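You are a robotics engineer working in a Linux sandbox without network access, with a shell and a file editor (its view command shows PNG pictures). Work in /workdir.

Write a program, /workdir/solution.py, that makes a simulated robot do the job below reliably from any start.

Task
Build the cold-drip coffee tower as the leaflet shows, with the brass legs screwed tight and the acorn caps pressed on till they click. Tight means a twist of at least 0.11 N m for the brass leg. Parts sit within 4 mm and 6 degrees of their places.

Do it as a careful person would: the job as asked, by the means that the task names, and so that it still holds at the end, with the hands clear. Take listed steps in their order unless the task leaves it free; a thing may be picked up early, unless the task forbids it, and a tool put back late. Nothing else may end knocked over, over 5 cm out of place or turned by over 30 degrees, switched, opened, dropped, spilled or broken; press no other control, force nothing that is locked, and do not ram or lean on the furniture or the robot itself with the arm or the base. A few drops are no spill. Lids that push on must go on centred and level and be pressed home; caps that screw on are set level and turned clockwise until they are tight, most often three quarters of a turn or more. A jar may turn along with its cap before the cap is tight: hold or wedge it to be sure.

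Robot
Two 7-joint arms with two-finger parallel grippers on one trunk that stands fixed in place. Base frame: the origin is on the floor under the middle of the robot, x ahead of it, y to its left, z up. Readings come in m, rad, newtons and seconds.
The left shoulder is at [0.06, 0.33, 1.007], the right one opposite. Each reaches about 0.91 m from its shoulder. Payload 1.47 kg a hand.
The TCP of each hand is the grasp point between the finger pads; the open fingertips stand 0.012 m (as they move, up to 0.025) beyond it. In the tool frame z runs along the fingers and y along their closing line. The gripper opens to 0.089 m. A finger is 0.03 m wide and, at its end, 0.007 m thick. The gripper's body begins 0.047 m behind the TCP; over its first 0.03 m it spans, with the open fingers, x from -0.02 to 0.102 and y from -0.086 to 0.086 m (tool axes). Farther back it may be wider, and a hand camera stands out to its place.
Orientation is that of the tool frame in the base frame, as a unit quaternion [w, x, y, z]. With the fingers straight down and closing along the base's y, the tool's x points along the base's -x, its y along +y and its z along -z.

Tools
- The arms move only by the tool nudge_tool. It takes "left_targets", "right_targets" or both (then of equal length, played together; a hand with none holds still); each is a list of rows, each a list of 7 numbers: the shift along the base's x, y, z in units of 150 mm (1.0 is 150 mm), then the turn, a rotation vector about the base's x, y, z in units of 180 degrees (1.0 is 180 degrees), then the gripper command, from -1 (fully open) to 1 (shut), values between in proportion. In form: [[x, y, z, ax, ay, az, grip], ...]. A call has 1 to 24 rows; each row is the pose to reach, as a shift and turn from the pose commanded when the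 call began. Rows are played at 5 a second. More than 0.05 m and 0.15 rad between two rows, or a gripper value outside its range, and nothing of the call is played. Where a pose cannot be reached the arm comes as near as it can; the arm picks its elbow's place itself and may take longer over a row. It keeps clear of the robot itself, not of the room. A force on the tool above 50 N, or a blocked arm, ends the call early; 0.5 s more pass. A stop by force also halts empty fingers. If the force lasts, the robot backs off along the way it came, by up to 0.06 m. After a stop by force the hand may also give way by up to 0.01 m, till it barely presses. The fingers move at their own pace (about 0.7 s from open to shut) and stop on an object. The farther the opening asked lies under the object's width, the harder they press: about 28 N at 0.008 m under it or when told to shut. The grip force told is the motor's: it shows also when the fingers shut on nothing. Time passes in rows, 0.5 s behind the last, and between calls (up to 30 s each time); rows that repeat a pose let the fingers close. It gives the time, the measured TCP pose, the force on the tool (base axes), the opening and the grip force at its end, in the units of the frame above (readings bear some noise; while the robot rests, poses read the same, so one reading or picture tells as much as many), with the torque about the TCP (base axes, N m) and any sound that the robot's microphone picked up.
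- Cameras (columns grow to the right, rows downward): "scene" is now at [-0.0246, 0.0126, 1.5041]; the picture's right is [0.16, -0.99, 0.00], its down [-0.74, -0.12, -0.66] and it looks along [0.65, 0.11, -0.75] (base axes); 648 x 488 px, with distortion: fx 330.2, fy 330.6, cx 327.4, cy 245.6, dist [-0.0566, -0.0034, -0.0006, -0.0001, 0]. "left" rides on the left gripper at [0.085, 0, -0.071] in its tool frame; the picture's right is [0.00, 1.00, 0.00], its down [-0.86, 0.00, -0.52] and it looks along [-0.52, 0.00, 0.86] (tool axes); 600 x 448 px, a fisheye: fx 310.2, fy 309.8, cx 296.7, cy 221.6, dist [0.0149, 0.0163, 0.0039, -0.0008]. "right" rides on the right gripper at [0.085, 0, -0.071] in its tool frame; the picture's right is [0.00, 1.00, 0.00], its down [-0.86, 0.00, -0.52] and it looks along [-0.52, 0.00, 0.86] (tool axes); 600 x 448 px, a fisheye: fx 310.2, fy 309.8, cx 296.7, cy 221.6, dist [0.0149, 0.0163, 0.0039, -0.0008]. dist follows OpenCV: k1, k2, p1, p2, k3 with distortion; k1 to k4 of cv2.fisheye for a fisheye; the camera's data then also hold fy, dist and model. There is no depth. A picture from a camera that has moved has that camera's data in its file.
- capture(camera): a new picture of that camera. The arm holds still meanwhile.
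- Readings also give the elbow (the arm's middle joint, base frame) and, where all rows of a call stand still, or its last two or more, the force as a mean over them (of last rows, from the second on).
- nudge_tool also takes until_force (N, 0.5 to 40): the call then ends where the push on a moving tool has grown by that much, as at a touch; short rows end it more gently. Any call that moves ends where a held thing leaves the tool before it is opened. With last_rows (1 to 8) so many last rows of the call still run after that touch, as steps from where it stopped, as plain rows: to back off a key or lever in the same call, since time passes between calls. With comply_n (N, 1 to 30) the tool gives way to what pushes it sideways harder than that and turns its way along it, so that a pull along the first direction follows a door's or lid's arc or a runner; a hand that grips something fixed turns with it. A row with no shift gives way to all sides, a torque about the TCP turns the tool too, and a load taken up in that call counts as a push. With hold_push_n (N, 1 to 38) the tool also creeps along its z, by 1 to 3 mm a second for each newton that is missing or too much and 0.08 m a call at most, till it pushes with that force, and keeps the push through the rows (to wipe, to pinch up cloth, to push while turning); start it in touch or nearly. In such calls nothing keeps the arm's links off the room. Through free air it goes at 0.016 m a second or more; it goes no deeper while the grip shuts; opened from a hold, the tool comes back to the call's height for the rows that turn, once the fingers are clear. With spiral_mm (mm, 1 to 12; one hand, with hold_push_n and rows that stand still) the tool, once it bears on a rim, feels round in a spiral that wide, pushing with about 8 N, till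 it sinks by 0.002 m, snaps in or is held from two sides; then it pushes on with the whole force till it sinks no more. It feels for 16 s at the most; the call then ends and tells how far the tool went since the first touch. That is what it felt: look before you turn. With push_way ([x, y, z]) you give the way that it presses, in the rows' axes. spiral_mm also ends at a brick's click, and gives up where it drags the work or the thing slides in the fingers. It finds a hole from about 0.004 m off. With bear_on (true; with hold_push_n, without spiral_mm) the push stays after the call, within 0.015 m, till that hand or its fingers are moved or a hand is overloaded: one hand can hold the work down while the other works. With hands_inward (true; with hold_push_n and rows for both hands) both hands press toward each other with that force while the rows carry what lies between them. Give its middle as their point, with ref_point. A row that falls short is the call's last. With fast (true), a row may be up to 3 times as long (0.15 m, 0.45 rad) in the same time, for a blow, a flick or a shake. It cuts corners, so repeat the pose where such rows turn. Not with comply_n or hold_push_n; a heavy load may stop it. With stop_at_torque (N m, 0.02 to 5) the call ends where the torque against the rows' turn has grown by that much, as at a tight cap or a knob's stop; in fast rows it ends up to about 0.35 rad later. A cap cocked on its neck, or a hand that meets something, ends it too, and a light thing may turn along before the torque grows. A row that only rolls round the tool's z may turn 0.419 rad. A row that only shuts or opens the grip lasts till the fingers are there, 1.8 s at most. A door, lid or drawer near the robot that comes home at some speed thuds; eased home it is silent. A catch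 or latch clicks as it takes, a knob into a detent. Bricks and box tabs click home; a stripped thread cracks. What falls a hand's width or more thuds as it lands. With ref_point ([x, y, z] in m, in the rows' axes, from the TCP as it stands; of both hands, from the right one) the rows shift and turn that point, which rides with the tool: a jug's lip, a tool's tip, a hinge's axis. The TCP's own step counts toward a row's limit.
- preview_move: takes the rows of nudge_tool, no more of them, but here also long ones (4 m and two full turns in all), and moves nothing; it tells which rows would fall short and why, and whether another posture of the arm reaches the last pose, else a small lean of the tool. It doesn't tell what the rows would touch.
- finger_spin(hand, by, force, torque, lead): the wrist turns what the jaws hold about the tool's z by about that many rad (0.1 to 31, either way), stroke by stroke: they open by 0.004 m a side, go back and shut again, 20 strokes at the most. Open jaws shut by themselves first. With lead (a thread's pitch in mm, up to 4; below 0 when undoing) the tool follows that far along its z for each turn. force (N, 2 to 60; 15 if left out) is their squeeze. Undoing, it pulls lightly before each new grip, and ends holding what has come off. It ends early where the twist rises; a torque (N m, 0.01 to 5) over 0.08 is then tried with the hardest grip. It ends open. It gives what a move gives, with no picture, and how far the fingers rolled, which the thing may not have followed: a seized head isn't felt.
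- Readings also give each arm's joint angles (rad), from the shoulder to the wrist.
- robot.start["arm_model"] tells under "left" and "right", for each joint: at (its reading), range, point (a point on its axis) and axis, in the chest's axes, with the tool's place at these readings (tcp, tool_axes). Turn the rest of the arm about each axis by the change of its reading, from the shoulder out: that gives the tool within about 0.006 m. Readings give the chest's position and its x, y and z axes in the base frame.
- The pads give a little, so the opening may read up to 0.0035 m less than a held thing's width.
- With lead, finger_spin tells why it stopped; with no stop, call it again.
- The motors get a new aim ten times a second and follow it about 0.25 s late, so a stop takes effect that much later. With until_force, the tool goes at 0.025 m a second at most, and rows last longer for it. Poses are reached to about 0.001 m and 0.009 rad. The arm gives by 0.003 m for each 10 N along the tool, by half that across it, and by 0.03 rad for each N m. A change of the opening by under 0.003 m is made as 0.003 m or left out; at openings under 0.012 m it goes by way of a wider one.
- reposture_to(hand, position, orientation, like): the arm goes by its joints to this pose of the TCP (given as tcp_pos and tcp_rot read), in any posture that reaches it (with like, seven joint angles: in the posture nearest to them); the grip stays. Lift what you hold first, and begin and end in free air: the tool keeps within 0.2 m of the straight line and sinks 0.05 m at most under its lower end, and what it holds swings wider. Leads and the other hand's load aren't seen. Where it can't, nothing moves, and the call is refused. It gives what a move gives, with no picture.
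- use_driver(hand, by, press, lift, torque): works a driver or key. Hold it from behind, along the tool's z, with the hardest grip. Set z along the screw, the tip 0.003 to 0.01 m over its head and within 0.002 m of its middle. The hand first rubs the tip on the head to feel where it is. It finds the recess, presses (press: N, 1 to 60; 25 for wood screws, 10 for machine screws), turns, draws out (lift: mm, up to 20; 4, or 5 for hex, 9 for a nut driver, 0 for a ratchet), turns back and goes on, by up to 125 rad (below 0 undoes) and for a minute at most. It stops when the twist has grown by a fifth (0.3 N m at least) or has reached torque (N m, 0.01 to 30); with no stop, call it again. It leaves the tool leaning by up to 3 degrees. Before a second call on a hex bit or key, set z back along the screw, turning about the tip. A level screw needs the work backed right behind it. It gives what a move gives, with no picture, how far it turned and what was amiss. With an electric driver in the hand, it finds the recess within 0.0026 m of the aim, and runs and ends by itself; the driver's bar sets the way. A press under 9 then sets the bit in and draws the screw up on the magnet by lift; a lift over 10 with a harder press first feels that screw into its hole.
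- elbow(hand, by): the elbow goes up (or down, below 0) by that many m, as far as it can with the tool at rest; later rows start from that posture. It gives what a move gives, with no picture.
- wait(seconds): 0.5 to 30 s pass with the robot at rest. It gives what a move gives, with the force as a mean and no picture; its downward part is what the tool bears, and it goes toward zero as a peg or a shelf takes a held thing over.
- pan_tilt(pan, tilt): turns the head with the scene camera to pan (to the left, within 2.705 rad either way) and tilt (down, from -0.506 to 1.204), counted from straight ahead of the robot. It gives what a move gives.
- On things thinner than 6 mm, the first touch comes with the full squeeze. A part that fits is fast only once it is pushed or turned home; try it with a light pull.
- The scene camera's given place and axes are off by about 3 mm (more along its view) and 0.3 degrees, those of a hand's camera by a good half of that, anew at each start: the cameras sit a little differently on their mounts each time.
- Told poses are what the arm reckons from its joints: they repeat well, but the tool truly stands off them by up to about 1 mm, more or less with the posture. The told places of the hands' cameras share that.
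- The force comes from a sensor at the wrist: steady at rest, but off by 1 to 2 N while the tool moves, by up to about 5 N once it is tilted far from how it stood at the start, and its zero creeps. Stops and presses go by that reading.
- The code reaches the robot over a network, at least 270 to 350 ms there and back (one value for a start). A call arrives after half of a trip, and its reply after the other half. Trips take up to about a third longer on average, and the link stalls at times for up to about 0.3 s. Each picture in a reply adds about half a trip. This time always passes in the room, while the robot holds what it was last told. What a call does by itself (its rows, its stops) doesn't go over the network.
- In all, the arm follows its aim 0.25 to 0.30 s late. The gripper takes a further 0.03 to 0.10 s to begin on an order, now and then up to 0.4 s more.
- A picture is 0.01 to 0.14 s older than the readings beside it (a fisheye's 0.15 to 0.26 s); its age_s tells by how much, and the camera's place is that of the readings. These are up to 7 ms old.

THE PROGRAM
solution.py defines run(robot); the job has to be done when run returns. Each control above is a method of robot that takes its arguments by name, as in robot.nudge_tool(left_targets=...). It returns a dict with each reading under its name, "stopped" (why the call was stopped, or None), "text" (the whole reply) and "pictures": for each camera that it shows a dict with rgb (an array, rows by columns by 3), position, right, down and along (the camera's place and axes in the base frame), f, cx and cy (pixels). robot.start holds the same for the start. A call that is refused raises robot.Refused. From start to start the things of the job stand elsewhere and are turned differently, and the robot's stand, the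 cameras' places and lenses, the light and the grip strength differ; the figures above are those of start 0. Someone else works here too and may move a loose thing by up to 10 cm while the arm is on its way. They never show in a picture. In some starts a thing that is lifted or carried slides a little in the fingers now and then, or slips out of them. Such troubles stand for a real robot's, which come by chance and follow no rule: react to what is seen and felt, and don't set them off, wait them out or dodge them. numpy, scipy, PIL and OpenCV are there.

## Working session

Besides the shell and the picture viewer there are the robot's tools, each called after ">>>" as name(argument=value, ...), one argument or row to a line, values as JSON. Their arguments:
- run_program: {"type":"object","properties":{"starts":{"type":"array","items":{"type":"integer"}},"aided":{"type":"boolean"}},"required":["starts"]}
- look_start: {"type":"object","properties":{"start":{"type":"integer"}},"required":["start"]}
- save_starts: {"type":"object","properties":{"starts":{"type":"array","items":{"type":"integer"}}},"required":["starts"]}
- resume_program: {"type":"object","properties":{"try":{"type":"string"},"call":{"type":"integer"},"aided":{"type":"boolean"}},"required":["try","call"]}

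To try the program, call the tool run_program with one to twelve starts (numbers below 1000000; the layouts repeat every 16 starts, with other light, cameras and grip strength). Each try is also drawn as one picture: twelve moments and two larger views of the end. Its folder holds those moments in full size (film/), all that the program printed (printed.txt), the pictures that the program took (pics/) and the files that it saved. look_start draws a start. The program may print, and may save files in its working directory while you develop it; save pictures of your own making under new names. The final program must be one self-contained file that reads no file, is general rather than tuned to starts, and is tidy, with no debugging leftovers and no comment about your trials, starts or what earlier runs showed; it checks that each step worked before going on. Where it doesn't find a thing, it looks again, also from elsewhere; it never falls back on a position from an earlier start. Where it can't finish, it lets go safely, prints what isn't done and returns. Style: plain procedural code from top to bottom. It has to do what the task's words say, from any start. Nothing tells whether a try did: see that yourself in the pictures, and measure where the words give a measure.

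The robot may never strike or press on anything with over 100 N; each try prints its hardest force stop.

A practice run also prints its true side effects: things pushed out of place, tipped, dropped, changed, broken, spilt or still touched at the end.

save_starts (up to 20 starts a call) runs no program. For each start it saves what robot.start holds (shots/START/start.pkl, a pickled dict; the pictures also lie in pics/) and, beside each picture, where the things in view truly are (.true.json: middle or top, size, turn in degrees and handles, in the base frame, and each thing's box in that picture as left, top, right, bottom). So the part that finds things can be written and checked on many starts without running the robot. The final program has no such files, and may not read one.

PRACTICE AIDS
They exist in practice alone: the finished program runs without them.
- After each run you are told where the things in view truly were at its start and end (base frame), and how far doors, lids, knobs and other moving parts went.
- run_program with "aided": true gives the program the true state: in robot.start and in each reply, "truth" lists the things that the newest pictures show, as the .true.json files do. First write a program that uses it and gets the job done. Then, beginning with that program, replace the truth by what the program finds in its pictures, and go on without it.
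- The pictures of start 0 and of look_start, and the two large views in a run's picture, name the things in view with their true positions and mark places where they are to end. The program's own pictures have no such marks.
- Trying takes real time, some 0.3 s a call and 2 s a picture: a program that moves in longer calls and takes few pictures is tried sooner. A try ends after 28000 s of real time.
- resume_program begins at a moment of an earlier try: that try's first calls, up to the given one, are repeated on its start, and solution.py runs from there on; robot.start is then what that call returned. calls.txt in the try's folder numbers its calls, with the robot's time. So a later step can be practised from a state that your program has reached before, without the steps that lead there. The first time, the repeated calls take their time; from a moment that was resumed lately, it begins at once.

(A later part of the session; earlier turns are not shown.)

```bash
cd /workdir && cat src/e_handle.py
```

```text
# ---------------------------------------------------------------- handling

def look_at(arm, world, xy, z, turn=0.0, tilt=0.3):
    go(arm, world, over(arm, xy, z, turn, tilt))
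    return look(arm)


def middle_of(part, place):
    return on_axis(place, part['height'] / 2)


def taken(world, place, thing):
    """Whether the base, another loose thing or a like one stands at a place."""
    others = [other for other in world['things']
              if other['part'] is BASE or other['part'] is thing['part'] or not other['built']]
    return any(aside(place[None], solid_of(other))[0] < 0 and abs(other['place'][2] - place[2]) < 0.015
               for other in others if other is not thing)


def could_lie(world, place, thing):
    """Whether a fallen thing at a place would rest on the table or the tower, and not inside another thing."""
    part, middle = thing['part'], middle_of(thing['part'], place)
    low = hull_points(part, place)[:, 2].min()
    on_tower = any(aside(middle[None], deck)[0] < 0.005 and -0.045 < low - deck[3] < 0.03 for deck in decks(world))
    others = [solid_of(other) for other in world['things'] if other is not thing and not is_askew(other['place'])]
    inside = any(aside(middle[None], other)[0] < 0 and other[0][2] < middle[2] < other[3] - 0.002 for other in others)
    above_table = min(place[2], on_axis(place, part['height'])[2]) > TABLE - 0.005
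    return above_table and (low < TRAY + 0.05 or on_tower) and not inside


def screened(world, views, thing, level):
    """The views in which to seek a thing on a level: without the tower's shelves above that, which hide it,
    and without the other legs and posts, which could be taken for it."""
    for other in world['things']:
        part, place = other['part'], other['place']
        if other is not thing and (part is LEG or part is POST):
            hull = hull_points({**part, 'radius': 0.011}, place)
        elif other['built'] and 'deck' in part and place[2] > level + 0.02:
            hull = hull_points({**part, 'half': np.add(part['half'], 0.002)}, place)
        else:
            continue
        views = [masked(view, hull) if apart(view['position'], place) < 0.35 else view for view in views]
    return views


def look_closer(arm, world, thing, place, score):
    """Searches the spot where a thing seems to have fallen from near by; a list of its place and match."""
    part, middle, tower = thing['part'], middle_of(thing['part'], place), decks(world)[0][0]
    away = np.arctan2(*(middle[:2] - tower[:2])[::-1])
    beside = 0.06 < apart(middle, tower) < 0.2
    stands = [turned((0.03, y), away) if beside else (0, y) for y in (0.055, -0.055)]
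    views = screened(world, [look_at(arm, world, middle[:2] + stand - [0.06, 0], middle[2] + 0.14) for stand in stands],
                     thing, middle[2])
    found = find_askew(views, part, np.array([*middle[:2], hull_points(part, place)[:, 2].min() - 0.005]), 0.035)
    found.append(track_askew(views, part, place))
    dbg('closer', [(round(score, 2), np.round((middle_of(part, other) - middle) * 1000), round(np.degrees(np.linalg.norm(other[4:])))) for other, score in best_first(found)[:1]], TRUTH6(part, best_first(found)[0][0]))
    return [(other, max(near, score) if near > FAIR_MATCH and apart(middle_of(part, other), middle) < 0.006 else near)
            for other, near in best_first(item for item in found if could_lie(world, item[0], thing))[:1]]


def fallen_places(world, views, thing, around, radius):
    """The likeliest spots, on the table or the tower, where the views show a thing askew; best first."""
    part, spots = thing['part'], []
    areas = [(np.array([*around[:2], TRAY]), radius)]
    areas += [(np.array([*deck[0][:2], deck[3]]), 0.09) for deck in decks(world)[1:] if apart(deck[0], around) < 0.15]
    for place, score in best_first(item for middle, reach in areas for item in
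                                   find_askew(screened(world, views, thing, middle[2]), part, middle, reach)):
        if could_lie(world, place, thing) and all(
                apart(middle_of(part, place), middle_of(part, other)) > 0.03 for other, _ in spots):
            spots.append((place, score))
    return spots[:3]


def hunt(arm, world, thing):
    """Looks for a loose thing, standing or fallen, from more and more sides until it is found."""
    part, around = thing['part'], thing['place']
    if is_askew(around):
        around = np.array([*middle_of(part, around)[:2], TRAY, 0])
    height = max(1.0, around[2] + 0.17)
    floors = {TRAY, TABLE, *(deck[3] for deck in decks(world) if apart(deck[0], around) < 0.15)}
    perches = {around[2], part['level']} - floors
    views, dismissed = [look_at(arm, world, around[:2] - [0.03, 0], height)], []
    for x, y, radius in ((-0.09, 0.08, 0.125), (-0.09, -0.08, 0.2), (0.04, 0, 0.2), (0.04, -0.1 * arm['side'], 0.3)):
        views = views[-2:] + [look_at(arm, world, around[:2] + [x, y], height)]
        found = best_first(item for level in floors | perches
                           for item in find(screened(world, views, thing, level), part,
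                                            np.array([*around[:2], level, 0]), radius, 5)
                           if (level in perches or has_footing(world, item[0])) and not taken(world, item[0], thing))
        standing = found[0][1] if found else 0
        dbg('hunt', part['name'], standing, found and found[0][0])
        doubtful = standing < SURE_MATCH and part is not BASE
        for place, score in fallen_places(world, views, thing, around, radius) if doubtful else ():
            dbg('hunt askew', score, middle_of(part, place), TRUTH6(part, place))
            if score > max(GOOD_MATCH, standing + 0.03) and all(apart(place, other) > 0.01 for other in dismissed):
                found = best_first(found + look_closer(arm, world, thing, place, score))
                dismissed.append(place)
                if found and is_askew(found[0][0]) and found[0][1] > GOOD_MATCH + 0.06:
                    break
        if found and found[0][1] > GOOD_MATCH + 0.06:
            thing.update(place=found[0][0], hunted=True)
            return
    raise Unfinished(f"the {part['name']} cannot be found")


def choose_grip(arm, width, opening):
    """Books the width at which a part is to be held; the jaws open for it with the next move."""
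    arm.update(width=width, wide=opening, opening=opening)


def gripping(arm):
    return abs(arm['gap'] - arm['width']) < 0.005


def grasp(arm, world, thing, pose):
    """Shuts the jaws on a thing in a planned pose; False if the thing is not where it was."""
    part = thing['part']
    offset, turn = attitude(thing['place']).inv().apply(pose[:3] - thing['place'][:3]), pose[3] - thing['place'][3]

    def sighted(views):
        if is_askew(thing['place']):
            place, score = track_askew(views, part, thing['place'], doubt=0.3)
            dbg('sighted', part['name'], (place - thing['place']) * 1000, score, TRUTH6(part, place))
        else:
            place, _ = track(views, part, thing['place'])
            score = match(views[-1:], part['model'], place)[0]
            dbg('sighted', part['name'], (place - thing['place']) * 1000, score, TRUTH(part, place))
        if score < (WEAK_MATCH if thing.get('hunted') else GOOD_MATCH):
            return False
        thing['place'] = place
        pose[:4] = *(place[:3] + attitude(place).apply(offset)), place[3] + turn
        return True

    pose = pose.copy()
    hover = solid_of(thing)[3] + 0.02 + tip_depth(arm['width'], pose[4]) - pose[2]
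    go(arm, world, pose + [0, 0, hover, 0, 0])
    views = [look(arm)]
    thing['tried'].append(pose)
    if not sighted(views):
        return False
    settle(arm, np.array([*pose[:2], arm['goal'][2], pose[3], arm['tilt']]))
    touched = feel(arm, pose, force=3, step=0.005)
    height = arm['position'][2] + 0.001 if touched else pose[2]
    if height < pose[2] + 0.004:
        travel(arm, [np.array([*pose[:2], height, *pose[3:]])], rest=1)
        if sighted(views + [look(arm)]):
            settle(arm, np.array([*pose[:2], height, *pose[3:]]))
            jaws(arm, 0.0)
            if gripping(arm):
                thing['tried'].clear()
                return True
            jaws(arm, arm['wide'])
    travel(arm, [leaning(arm, shifted(arm, z=hover))], step=0.01)
    return False


def hand_heading(arm):
    y = arm['rotation'].as_matrix()[:, 1]
    return arm['heading'] + wrap(np.arctan2(y[0], -y[1]) - arm['heading'])


def held_place(arm, hold):
    """The place of a thing in the hand. A hold is its [x, y, z, yaw] counted from the TCP and the
    heading, and then the hand's tilt at which it is upright."""
    heading = hand_heading(arm)
    return np.array([*(arm['position'][:2] + turned(hold, heading)), arm['position'][2] + hold[2], heading + hold[3]])


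def note_hold(arm, thing, hold):
    """Books a thing as held; its load is given room to sag."""
    hull, to_tool = hull_points(thing['part'], hold[:4]), aim(0, hold[4]).inv()
    arm.update(held=thing, hold=hold, hull=to_tool.apply(hull), load=to_tool.apply([*hull, *(hull - 0.02 * UP)]))


def drop_hold(arm):
    arm.update(held=None, load=np.zeros((0, 3)))


def seen_hold(arm):
    """Looks how the held thing sits in the fingers, in case it has slid."""
    part, view = arm['held']['part'], look(arm)
    model, turn = part.get('held', part['model']), 0.01 * ('half' in part)

    def scene(hold):
        level = aim(hand_heading(arm), hold[4]) * arm['rotation'].inv()
        position = arm['position'] + level.apply(view['position'] - arm['position'])
        return [({**view, 'position': position, 'axes': level.apply(view['axes'])}, model, held_place(arm, hold))]

    def merit(hold):
        (levelled, _, place), = scene(hold)
        return match([levelled], model, place)[0]

    def pixel(hold):
        return outline(*scene(hold)[0])[0][0].mean(0)

    kept = fit_edges(scene, arm['hold'], (0.0005, 0.0007, 0.0005, turn, 0.003))
    ahead, up = np.meshgrid(np.arange(-0.008, 0.008, 0.0007),
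                            np.arange(0.003, max(-0.035, part['tip'] - part['height']), -0.0007))
    holds = kept + np.outer(ahead, [1, 0, 0, 0, 0]) + np.outer(up, [0, 0, 1, 0, 0])
    scores = match([scene(kept)[0][0]], model, [held_place(arm, hold) for hold in holds], blur=1.0)
    slid = holds[np.argmax(scores - 25 * abs(ahead.ravel()) - 3 * abs(up.ravel()))]
    slid = fit_edges(scene, slid, (0.001, 0.0007, 0.001, turn, 0.015))
    dbg('hold', part['name'], (kept - arm['hold']) * 1000, merit(kept), (slid - arm['hold']) * 1000, merit(slid),
        TRUTH(part, held_place(arm, kept), arm['heading']))
    clearly_better = merit(slid) > max(GOOD_MATCH, merit(kept) + min(0.5 * merit(kept), 0.2))
    has_slid = clearly_better and apart(pixel(slid), pixel(kept)) > 2.5
    if has_slid: dbg('NOTE slid', apart(pixel(slid), pixel(kept)))
    return slid if has_slid else kept


def lift(arm, thing):
    """Draws the gripped thing straight up; one that sinks far in the fingers is set back."""
    start, heading, place = pose_of(arm), hand_heading(arm), thing['place']
    upright = arm['tilt'] + lean_towards(place, heading)
    offset = (aim(0, upright) * aim(heading, arm['tilt']).inv()).apply(place[:3] - arm['position'])
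    hold = np.array([*offset, place[3] - heading, upright])
    hold[1] *= 'half' in thing['part']
    note_hold(arm, thing, hold)
    arm['heard'] = ''
    travel(arm, [leaning(arm, shifted(arm, z=0.04))], step=0.008, rest=2)
    watched = not (thing.get('set back') or is_askew(place))
    if not gripping(arm) or (watched and seen_hold(arm)[2] < hold[2] - 0.01):
        dbg('NOTE set back')
        if arm['gap'] > 0.003:
            feel(arm, start, step=0.003)
        thing['set back'] = True
        raise Slipped


def seat_place(part, host, corner):
    x, y, _, yaw = host['place']
    return np.array([*(turned((0, 0) if corner is None else CORNERS[corner], yaw) + [x, y]), part['seat'], yaw])


def move_tower(world, old, new):
    """Moves everything built along with one of its parts."""
    old = old.copy()
    turn = wrap(new[3] - old[3], np.pi)
    for thing in world['things']:
        if thing['built']:
            x, y, z, yaw = thing['place']
            thing['place'] = np.array([*(new[:2] + turned([x, y] - old[:2], turn)), z, yaw + turn])


def laden(world, host):
    """The host's part, its model joined by those of the things that were built after it."""
    built = [thing for thing in world['things'] if thing['built']]
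    rank = [thing is host for thing in built].index(True)
    after = [thing for thing in built[rank + 1:] if thing['part'] is not FILTER]
    models = [placed(thing['part']['model'], turned(thing['place'] - host['place'], -host['place'][3]),
                     thing['place'][2] - host['place'][2]) for thing in after]
    whole = {**host['part'], 'model': np.vstack([host['part'].get('fitted', host['part']['model']), *models])}
    for model, thing in zip(models, after):
        if apart(thing['place'], host['place']) < 0.01:
            whole['core'] = model
    return whole


def sight_tower(world, view, host):
    """Corrects the tower's place by the part that is to carry the next one; False if it is not seen."""
    part = laden(world, host)
    place, score = track([view], part, host['place'])
    if score < GOOD_MATCH:
        other, better = find([view], part, host['place'], 0.11)[0]
        if better > score + 0.05:
            place, score = (other if 'half' in part else np.append(other[:3], place[3])), better
    dbg('tower', part['name'], (place - host['place']) * 1000, score, TRUTH(host['part'], place))
    if score >= FAIR_MATCH:
        move_tower(world, host['place'], place)
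    return score >= FAIR_MATCH


def sight_seat(arm, world, part, host, corner, pose):
    """Measures a seat from close by, with the hand turned as it will be when it sets the part."""
    def view_from(xy, z):
        go(arm, world, [*xy, z, *pose[3:]])
        view = look(arm)
        return masked(view, arm['position'] + arm['rotation'].apply(arm['load'])) if arm['held'] else view

    top = host['place'][2] + host['part']['height']
    for turn, rise in ((0.0, 0.1), (0.8, 0.13), (-0.8, 0.16)):
        view = view_from(host['place'][:2] - 0.065 * direction(pose[3] + turn), top + rise)
        if sight_tower(world, view, host):
            break
    else:
        raise Unfinished(f"the seat of the {part['name']} cannot be seen")
    seat = seat_place(part, host, corner)
    if 'half' in part:
        pins = at_corners(pin_top(part['depth']))
        seat, _ = refine([view], pins, seat, (0.0005, 0.0005, 0, 0.005), reaches=(3, 2, 1.5))
    elif part is POST or part is CAP:
        view = view_from(seat[:2] - 0.025 * direction(pose[3]), top + 0.06)
        pin_foot = np.array([*seat[:2], host['place'][2], 0])
        pin_foot, _ = refine([view], pin_top(host['part']['depth']), pin_foot, (0.001, 0.001, 0, 0), reaches=(5, 3, 2))
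        seat[:2] = pin_foot[:2]
    return seat


def seating_pose(arm, seat, heading):
    """The pose, turned about to the heading, that puts the held thing upright on its seat."""
    hold = arm['hold']
    if 'half' in arm['held']['part']:
        heading += wrap(seat[3] - hold[3] - heading, np.pi)
    return np.array([*(seat[:2] - turned(hold, heading)), seat[2] - hold[2], heading, hold[4]])


def set_down(arm, world, seat, heading):
    """Lowers the held thing onto its seat, feeling for the opening if need be; True if it went home."""
    thing = arm['held']
    part = thing['part']
    above = np.array([0, 0, part['depth'] + 0.012, 0, 0])
    go(arm, world, seating_pose(arm, seat, heading) + above)
    if not gripping(arm):
        raise Slipped
    note_hold(arm, thing, seen_hold(arm))
    home = seating_pose(arm, seat, heading)
    bottom = home - [0, 0, part['slack'] + 0.005, 0, 0]

    def excess():
        return arm['position'][2] - home[2]

    if not feel(arm, home + above, step=0.005):
        travel(arm, [home + above], rest=1)
        if not feel(arm, home + above / 2, step=0.004) and not feel(arm, bottom):
            return False
    dbg('over seat', (arm['position'] - home[:3]) * 1000)
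    if excess() > part['slack']:
        feel(arm, bottom - [0, 0, 0.008, 0, 0], force=9)
        dbg('NOTE pushed', (arm['position'] - home[:3]) * 1000)
    if excess() > part['slack']:
        follow(arm, [pose_of(arm)], rest=2, hold_push_n=8, spiral_mm=4, push_way=[0, 0, -1])
        feel(arm, shifted(arm, z=bottom[2] - arm['goal'][2]))
        dbg('after spiral', (arm['position'] - home[:3]) * 1000)
    return abs(excess()) <= part['slack']


def let_go(arm):
    jaws(arm, arm['wide'])
    drop_hold(arm)


def tray_poses(arm, world, turns, tilt):
    """Poses in which the held thing rests well inside a tray, round about where it was stored."""
    poses = []
    for spot in grid_around(arm['held']['stock'], 0.24, 0.02):
        if beside_trays(world, spot) < -0.02 - arm['held']['part']['radius']:
            for heading in bearing(arm, spot) + np.array(turns):
                hull = aim(heading, tilt).apply(arm['hull'])
                poses.append(np.array([*(spot[:2] - hull[:, :2].mean(0)), TRAY - hull[:, 2].min(), heading, tilt]))
    return poses


def resting_tilt(part, upright):
    """The tilt nearest to upright at which the hand can set a part down without lying on the tray itself."""
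    return float(np.clip(upright, -0.45, 1.27 if part['height'] > 0.07 else 1.15))


def place_at(arm, pose):
    """The place that the held thing has when the hand is at a pose."""
    hold = arm['hold']
    turn = aim(*pose[3:]) * aim(0, hold[4]).inv()
    lean = (hold[4] - pose[4]) * direction(pose[3] + np.pi / 2)
    return np.array([*(pose[:3] + turn.apply(hold[:3])), pose[3] + hold[3], *lean])


def resting_poses(arm, world, lying):
    """Poses in which to set the held thing down, best first: a shelf or the tank on its holder, others on a
    free spot. One that stays lying is laid so that the next grip can stand it up."""
    thing, upright = arm['held'], arm['hold'][4]
    part, stock = thing['part'], thing['stock']
    if lying:
        poses = tray_poses(arm, world, (0, 1.0, -1.0, 1.8, -1.8), upright - np.sign(upright) * np.pi / 2)
    elif 'half' in part or (part is TANK and abs(upright) < 1.4):
        poses = [seating_pose(arm, stock, bearing(arm, stock) + turn) for turn in (0, 0.5, -0.5)]
    else:
        poses = tray_poses(arm, world, (0, 0.5, -0.5), resting_tilt(part, upright))
    columns = solids(world, thing)

    def cost(pose):
        hand = hand_points(arm['wide'], (pose[3] - bearing(arm, pose)) * (pose[4] < 0.8))
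        return (crowding(hand, pose, columns) + 3 * crowding(arm['hull'], pose, columns) + 0.02 * apart(pose, stock)
                + (not in_reach(arm, pose + [0, 0, 0.04, 0, 0])))

    poses.sort(key=cost)
    if lying:
        return sorted(poses[:60], key=lambda pose: cost(pose) + min(
            [way[0] for way in rated_grips(arm, world, thing, place_at(arm, pose)) if way[3]], default=1))
    return poses


def put_aside(arm, world, lying=False):
    """Sets the held thing down by feel and lets go. A spot where it meets something early is given up."""
    thing, refused = arm['held'], []
    for pose in resting_poses(arm, world, lying):
        if any(apart(pose, other) < 0.035 for other in refused):
            continue
        dbg('NOTE aside', pose, lying)
        if refused:
            travel(arm, [shifted(arm, z=0.03)], step=0.01)
        if pose[4] > 0.8 and arm['joints'][5] > 0:
            bend_back(arm, world, pose[4])
        go(arm, world, pose + [0, 0, 0.03, 0, 0])
        if not gripping(arm):
            raise Slipped
        if not feel(arm, pose + [0, 0, 0.012, 0, 0], force=3, step=0.004):
            feel(arm, pose - [0, 0, 0.015, 0, 0], force=3)
        dbg('NOTE down', (arm['position'] - pose[:3]) * 1000)
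        refused.append(pose)
        if arm['position'][2] < pose[2] + 0.01 or len(refused) > 4:
            break
    middle = arm['position'] + arm['rotation'].apply(arm['hull'].mean(0))
    thing.update(place=np.array([*middle[:2], *thing['stock'][2:]]), moved=True)
    let_go(arm)
    if arm['tilt'] > 0.8:
        park(arm, world)


def askew_grips(arm, part, place):
    """Ways to hold a part that has fallen, as (pose, width, whether the hand can then set it upright)."""
    length, across, axis = attitude(place).as_matrix().T
    if 'half' in part:
        reach, rise = (part['half'][1] - part['width'] / 2) * across, 0.002 - abs(across[2]) * part['width'] / 2
        spots = [(place[:3] + side * reach + rise * UP, part['width'], True) for side in (1, -1)]
        headings = np.arctan2(length[1], length[0]) + np.array([0, np.pi])
    elif axis[2] > 0.995:
        spots = [(on_axis(place, part['tip']), part['width'], True)]
        headings = np.arange(16) * np.pi / 8
    else:
        holds = [(part['waist'], part['width'])] * (part is not LID or bool(axis[2] > 0)) + part.get('lower', [])
        spots = [(on_axis(place, height) - min(0.012, width / 2 - 0.002) * UP, width, height == holds[0][0])
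                 for height, width in holds]
        headings = np.arctan2(axis[1], axis[0]) + np.arange(16) * np.pi / 8
        headings = headings[abs(axis[:2] @ direction(headings + np.pi / 2)) < 0.12]
    ways = []
    for tip, width, high in spots:
        for heading in bearing(arm, tip) + wrap(headings - bearing(arm, tip)):
            lean = lean_towards(place, heading)
            for tilt in set(np.clip([-0.3, -0.15, 0.0, 0.25, 0.5, -lean], -part.get('back', 0.45), 0.7)):
                xy = tip[:2] - fingertip(width) * np.sin(tilt) * direction(heading)
                stands = high and abs(resting_tilt(part, tilt + lean) - tilt - lean) < part['sway']
                if stands or abs(lean) > TOPPLED:
                    ways.append((np.array([*xy, tip[2] + tip_depth(width, tilt), heading, tilt]), width, stands))
    return ways


def rated_grips(arm, world, thing, place):
    """The ways to hold a fallen thing that are in reach, as (cost, pose, width, whether it can be set upright)."""
    columns, ways = solids(world, thing), []
    for pose, width, stands in askew_grips(arm, thing['part'], place):
        turn, upright = pose[3] - bearing(arm, pose), abs(pose[4] + lean_towards(place, pose[3]))
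        if abs(turn) < 2.8 and in_reach(arm, pose + [0, 0, 0.04, 0, 0]):
            cost = crowding(hand_points(width + SNUG, turn), pose, columns) + 0.04 * failures(thing, pose)
            cost += 0.002 * abs(turn) + (0.03 * upright if stands else 0.11 + 0.02 * abs(pose[4]))
            ways.append((cost, pose, width, stands))
    return sorted(ways, key=lambda way: way[0])


def stand_up(arm, world, thing):
    """Takes a thing that has fallen or is hemmed in, and sets it down upright in the open. One that cannot be
    gripped for that is only laid somewhere handier."""
    ways = rated_grips(arm, world, thing, thing['place'])
    dbg('NOTE askew', [(round(float(way[0]), 3), np.round(way[1], 3).tolist(), *way[2:]) for way in ways[:2]])
    if not ways or ways[0][0] > 0.5:
        raise Unfinished(f"there is no room for the hand at the {thing['part']['name']}")
    _, pose, width, stands = ways[0]
    choose_grip(arm, width, min(FULL_OPENING, width + SNUG))
    if grasp(arm, world, thing, pose):
        lift(arm, thing)
        put_aside(arm, world, lying=not stands)


def seated(arm, world, thing, seat, host, corner):
    """Backs off from a thing that was let go, and looks whether it stands on its seat, which may
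    have been pushed along. A tight leg and a cap that has clicked are known to."""
    part = thing['part']
    thing.update(place=seat.copy(), built=part is LEG or thing['clicked'])
    go(arm, world, shifted(arm, z=part['height'] - part['tip'] + 0.02))
    view = look(arm)
    place, score = track([view], {**part, 'model': part.get('fitted', part['model'])}, seat, radius=0.01)
    dbg('seated', part['name'], (place - seat) * 1000, score, TRUTH(part, place))
    if apart(place, seat) >= 0.0038 and sight_tower(world, view, host):
        seat = seat_place(part, host, corner)
        dbg('NOTE resighted', (place - seat) * 1000)
    if not thing['built'] and score > FAIR_MATCH and apart(place, seat) < 0.0038:
        thing.update(place=place, built=True)
    if thing['built']:
        world['things'].sort(key=lambda other: other is thing)
    return thing['built']


def carry_home(arm, world, seat, host, corner, pose):
    """Sets the held thing on its seat, at a second go after a new look; the seat, or None if that fails."""
    part = arm['held']['part']
    for second in (False, True):
        if second:
            seat = sight_seat(arm, world, part, host, corner, pose)
        if set_down(arm, world, seat, pose[3]) and not DEV['refuse'](part):
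            return seat
        dbg('NOTE not home')
        travel(arm, [leaning(arm, shifted(arm, z=part['depth'] + 0.02))], step=0.005)
    return None


def fit(arm, world, thing, host, corner=None, fasten=None):
    """Takes a thing to its seat on the host, fastens it there and checks it.
    After each mishap the thing is looked for anew, and the work is taken up from there."""
    part, seat = thing['part'], None
    for attempt in range(12):
        if attempt:
            hunt(arm, world, thing)
        choose_grip(arm, part['width'], part['opening'])
        try:
            plan = not is_askew(thing['place']) and plan_carry(arm, world, thing, seat_place(part, host, corner))
            if not plan:
                stand_up(arm, world, thing)
                continue
            take, put = plan
            if seat is None:
                seat = sight_seat(arm, world, part, host, corner, put)
            if not grasp(arm, world, thing, take):
                continue
            lift(arm, thing)
            if DEV['topple'](arm, world, thing, put): continue
            seat = carry_home(arm, world, seat, host, corner, put)
            if seat is None:
                put_aside(arm, world)
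                continue
        except Slipped:
            dbg('SLIPPED')
            let_go(arm)
            thing.update(place=np.array([*arm['position'][:2], *thing['stock'][2:]]), moved=False)
            seat = None
            continue
        if fasten:
            fasten(arm, world, thing, seat)
        else:
            let_go(arm)
        thing['clicked'] = part is CAP and 'snap' in arm['heard']
        if seated(arm, world, thing, seat, host, corner):
            return
        seat = None
    raise Unfinished(f"the {part['name']} could not be fitted")
```

```bash
cd /workdir && cat src/f_steps.py
```

```text
# ------------------------------------------------------------------- steps

def things_of(world, part, built):
    return [thing for thing in world['things'] if thing['part'] is part and thing['built'] == built]


def find_workplace(left, right, world):
    """Clears the head's view, then finds both trays and the base between them."""
    for arm in (left, right):
        park(arm, world)
    robot = left['robot']
    for pan, tilt in ((0.0, 0.8), (0.35, 0.9), (-0.35, 0.9), (0.0, 0.6)):
        robot.pan_tilt(pan=pan, tilt=tilt)
        trays = find_trays(prepare(robot.capture(camera='scene')['pictures']['scene']))
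        if len(trays) == 2:
            break
    else:
        raise Unfinished('the trays cannot be found')
    world['trays'] = trays
    world['fixtures'] = [box_solid(corners, TRAY + LEG['height']) for corners in trays]
    base = new_thing(BASE, np.array([*np.mean(trays, (0, 1)), TABLE, 0]))
    hunt(left, world, base)
    world['things'].append(base)


def working_place(left, right, world, base):
    """A place for the base at the front of the gap between the trays, where both hands reach it."""
    front = np.mean([min(sorted(corners, key=lambda corner: corner[0])[:2], key=lambda corner: side * corner[1])
                     for corners, side in zip(world['trays'], (1, -1))], 0)
    middle = np.array([front[0] + 0.1, front[1], *base['place'][2:]])

    def cost(place):
        stretch = max(apart(place, left['shoulder']) - 0.61, apart(place, right['shoulder']) - 0.65, 0)
        return apart(place, middle) + 5 * stretch + 50 * max(0, 0.025 - beside_trays(world, hull_points(BASE, place)))

    return min((place for place in grid_around(middle, 0.06, 0.005) if place[0] > front[0] + 0.072), key=cost)[:2]


def draw_base_near(left, right, world):
    """Slides the base by its ring to its working place."""
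    base, = things_of(world, BASE, True)
    goal = working_place(left, right, world, base)
    dbg('goal', goal)
    for _ in range(6):
        left['opening'] = 0.0
        if not sight_tower(world, look_at(left, world, base['place'], 0.90, tilt=0), base):
            hunt(left, world, base)
            continue
        if apart(base['place'], goal) < 0.015:
            return
        before, way = base['place'], goal - base['place'][:2]
        along = way / np.linalg.norm(way)
        pose = leaning(left, over(left, before[:2] + 0.015 * along, 0.815))
        go(left, world, pose)
        if feel(left, pose, step=0.005) or not sight_tower(world, look(left), base):
            continue
        if apart(base['place'], before) > 0.005:
            continue
        if feel(left, shifted(left, z=TABLE + 0.019 + tip_depth(0, pose[4]) - pose[2]), force=3):
            follow(left, [shifted(left, *(way + 0.009 * along))], step=0.0025, hold_push_n=6)
            follow(left, [shifted(left, *(-0.005 * along))])
            base['place'] = before + [*way, 0, 0]
        travel(left, [shifted(left, z=0.03)], step=0.01)
    raise Unfinished('the base cannot be drawn near')


def survey(arm, world, tray, wanted):
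    """Calibrates a hand's camera on the base and finds the wanted (part, count) things in its tray."""
    base, = things_of(world, BASE, True)
    if things_of(world, wanted[0][0], False):
        return
    arm['opening'] = FULL_OPENING
    reach = min(apart(base['place'], arm['shoulder']), 0.675)
    xy = arm['shoulder'][:2] + reach * direction(bearing(arm, base['place']))
    views = [look_at(arm, world, xy, z, turn, 0) for turn, z in ((-2.3, 0.95), (-0.8, 0.87), (0.8, 0.95), (2.3, 0.87))]
    if not sight_tower(world, views[2], base):
        raise Unfinished('the base is not where it was left')
    arm['mount'] = fit_mount(views, [(BASE, base['place'])], arm['mount'], (12, 8, 5, 3, 2))
    views = [remounted(view, arm['mount']) for view in views]
    known = [(BASE, track(views, BASE, base['place'])[0])]
    go(arm, world, over(arm, xy, 0.95), rest=0)
    corners, sights = world['trays'][tray], []
    for stands in (((0.06, 0), (-0.05, 0), (-0.16, 0)), ((-0.15, 0.09), (0, 0.09), (0, -0.09), (-0.15, -0.09))):
        sights += [look_at(arm, world, corners.mean(0) + shift, 1.0) for shift in stands]
        found = [(part, place) for part, count in wanted
                 for place, score in find(sights, part, np.array([*corners.mean(0), part['level'], 0]), 0.22, count)
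                 if score > GOOD_MATCH + 0.05]
        if len(found) == sum(count for _, count in wanted):
            break
    else:
        raise Unfinished('not all parts can be found')
    arm['mount'] = fit_mount(views + sights, known + found, arm['mount'], (4, 3, 2, 1.5))
    sights = [remounted(view, arm['mount']) for view in sights]
    world['things'] += [new_thing(part, track(sights, part, place)[0]) for part, place in found]
    dbg('mount', arm['mount'] * 1000)
    for thing in world['things']: dbg(thing['part']['name'], thing['place'], TRUTH(thing['part'], thing['place']))
    rims = [box_solid(np.array([a, b, b, a]), TRAY + 0.012) for a, b in zip(corners, np.roll(corners, 1, 0))]
    sockets = [(place, np.zeros(2), 0.019, TRAY + 0.03) for part, place in found if part is LEG or part is POST]
    world['fixtures'][tray] = box_solid(corners, TRAY)
    world['fixtures'] += rims + sockets


def find_left_parts(left, right, world):
    survey(left, world, 0, [(LEG, 4), (WIDE, 1), (NARROW, 1)])
    park(left, world)


def find_right_parts(left, right, world):
    survey(right, world, 1, [(POST, 4), (CAP, 4), (CARAFE, 1), (CUP, 1), (FILTER, 1), (TANK, 1), (LID, 1)])
    park(right, world)


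def borne_twist(arm):
    """Grips the leg between the open jaws and turns on a little; the greatest twist that it bears."""
    idle, most = arm['twist'], 0.0
    jaws(arm, 0.0)
    for _ in range(15):
        follow(arm, [shifted(arm, heading=-0.02)], turn=0.01, rest=3)
        most = max(most, arm['twist'] - idle)
        if most > 0.155:
            break
    jaws(arm, arm['wide'])
    dbg('NOTE twist', most, _)
    return most


def screw_tight(arm, world, thing, seat):
    """Screws down the leg that the hand has set on its stud."""
    if arm['tilt'] > 0.03:
        let_go(arm)
        thing.update(place=seat.copy(), hunted=True)
        height = seat[2] + LEG['tip'] + tip_depth(LEG['width'], 0)
        if not any(grasp(arm, world, thing, over(arm, thing['place'], height, turn)) for turn in (0, 0.7, -0.7)):
            raise Unfinished('a brass leg cannot be taken for screwing')
    drop_hold(arm)
    rolled = 0.0
    for _ in range(5):
        note(arm, arm['robot'].finger_spin(hand=arm['name'], by=30, force=15, torque=0.17, lead=1.0))
        accept_pose(arm)
        rolled += sum(abs(float(line.split()[2])) for line in arm['text'].splitlines()
                      if line.startswith('fingers rolled:'))
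        if 'twist' in arm['text'] and borne_twist(arm) > 0.125 and rolled > 20:
            break
    else:
        raise Unfinished('a brass leg does not tighten')
    dbg('rolled', rolled)
    seat[2] = TABLE + 0.024
    thing.update(place=seat.copy(), built=True)
    travel(arm, [over(arm, arm['goal'], arm['goal'][2])])


def press_home(arm, world, cap, turn):
    """Pushes a cap straight down with the shut fingertips, ever harder, until it clicks.
    A hand that has to lean bears on the cap's apex with their low edge, so as not to cock it."""
    arm['opening'] = 0.0
    above, heading = cap['place'][:3] + 0.04 * UP, bearing(arm, cap['place']) + turn
    for tilt in (0, *np.arange(0.25, 0.8, 0.05)):
        pose = np.array([*(above - aim(heading, tilt).apply([-0.0145 * (tilt > 0), 0, fingertip(0)])), heading, tilt])
        if in_reach(arm, pose):
            break
    go(arm, world, pose)
    arm['heard'], idle = '', arm['force']
    if feel(arm, pose - [0, 0, 0.028, 0, 0]):
        dbg('cap touch', (arm['position'] - pose[:3]) * 1000 + [0, 0, 20])
        for _ in range(16):
            push = arm['force'] - idle
            if 'snap' in arm['heard'] or push[2] > 41:
                break
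            if not follow(arm, [shifted(arm, *(0.0005 * push[:2]), -0.0035)], step=0.002, rest=1):
                break
    cap['clicked'] = 'snap' in arm['heard']
    follow(arm, [pose], step=0.01)


def fit_four(arm, world, part, host, fasten=None):
    """Fits four like parts, the farthest first."""
    host, = things_of(world, host, True)
    for corner in sorted(range(4), key=lambda i: -apart(seat_place(part, host, i), arm['shoulder'])):
        if any(apart(thing['place'], seat_place(part, host, corner)) < 0.01 for thing in things_of(world, part, True)):
            continue
        stock = sorted(things_of(world, part, False), key=lambda thing: apart(thing['place'], arm['shoulder']))
        DEV['save'](f"{part['name'][-3:]}{len(stock)}", world)
        fit(arm, world, stock[0 if part is LEG else -1], host, corner, fasten)


def fit_one(arm, world, part, host):
    for thing in things_of(world, part, False):
        fit(arm, world, thing, things_of(world, host, True)[0])


def screw_legs(left, right, world):
    fit_four(left, world, LEG, BASE, screw_tight)
    park(left, world)


def set_carafe(left, right, world):
    fit_one(right, world, CARAFE, BASE)
    park(right, world)


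def lay_wide_shelf(left, right, world):
    fit_one(left, world, WIDE, BASE)
    park(left, world)


def set_cup(left, right, world):
    fit_one(right, world, CUP, WIDE)


def set_filter(left, right, world):
    fit_one(right, world, FILTER, CUP)


def set_posts(left, right, world):
    fit_four(right, world, POST, WIDE)
    park(right, world)


def lay_narrow_shelf(left, right, world):
    fit_one(left, world, NARROW, WIDE)
    park(left, world)


def press_caps(left, right, world):
    fit_four(right, world, CAP, NARROW)
    DEV['save']('press', world)
    for arm, other in ((right, left), (left, right)):
        for cap in things_of(world, CAP, True):
            nearer = apart(cap['place'], arm['shoulder']) <= apart(cap['place'], other['shoulder'])
            for turn in (0, 0.4, -0.4):
                if nearer and not cap['clicked']:
                    press_home(arm, world, cap, turn)
        park(arm, world)
    if not all(cap['clicked'] for cap in things_of(world, CAP, True)):
        raise Unfinished('an acorn cap does not click')


def set_tank(left, right, world):
    fit_one(right, world, TANK, NARROW)


def set_lid(left, right, world):
    fit_one(right, world, LID, TANK)
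    park(right, world)


STEPS = [find_workplace, draw_base_near, find_left_parts, find_right_parts, screw_legs, set_carafe, lay_wide_shelf,
         set_cup, set_filter, set_posts, lay_narrow_shelf, press_caps, set_tank, set_lid]


def clear_hand(arm, world):
    """Puts down what the hand holds, opens it and takes it out of the way, as far as it can."""
    try:
        if arm['held']:
            put_aside(arm, world)
        elif arm['gap'] > 0.003:
            jaws(arm, min(FULL_OPENING, arm['gap'] + 0.015))
        park(arm, world)
    except (Unfinished, arm['robot'].Refused) as problem:
        print(f"The {arm['name']} hand stays where it is: {problem}.")
        if arm['gap'] < 0.003:
            drop_hold(arm)


def carry_out(step, left, right, world):
    """Does a step, afresh with cleared hands after a hindered move; True if it got done."""
    for _ in range(3):
        try:
            step(left, right, world)
            return True
        except (Unfinished, left['robot'].Refused) as problem:
            print(f'Stopped: {problem}.')
            dbg('Unfinished:', problem)
            for arm in sorted((left, right), key=lambda arm: arm['held'] is None):
                clear_hand(arm, world)
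            if not isinstance(problem, Hindered) or left['held'] or right['held']:
                break
    return False


def run(robot):
    left, right = new_arm(robot, 'left'), new_arm(robot, 'right')
    world = {'things': [], 'fixtures': [], 'trays': []}
    first = DEV['load'](left, right, world)
    for number, step in enumerate(STEPS):
        if number < first: continue
        DEV['step'] = number; DEV['save'](step.__name__, world)
        if not carry_out(step, left, right, world):
            print('Not done:', ', '.join(rest.__name__.replace('_', ' ') for rest in STEPS[number:]))
            return
    print('The tower is built.')
```

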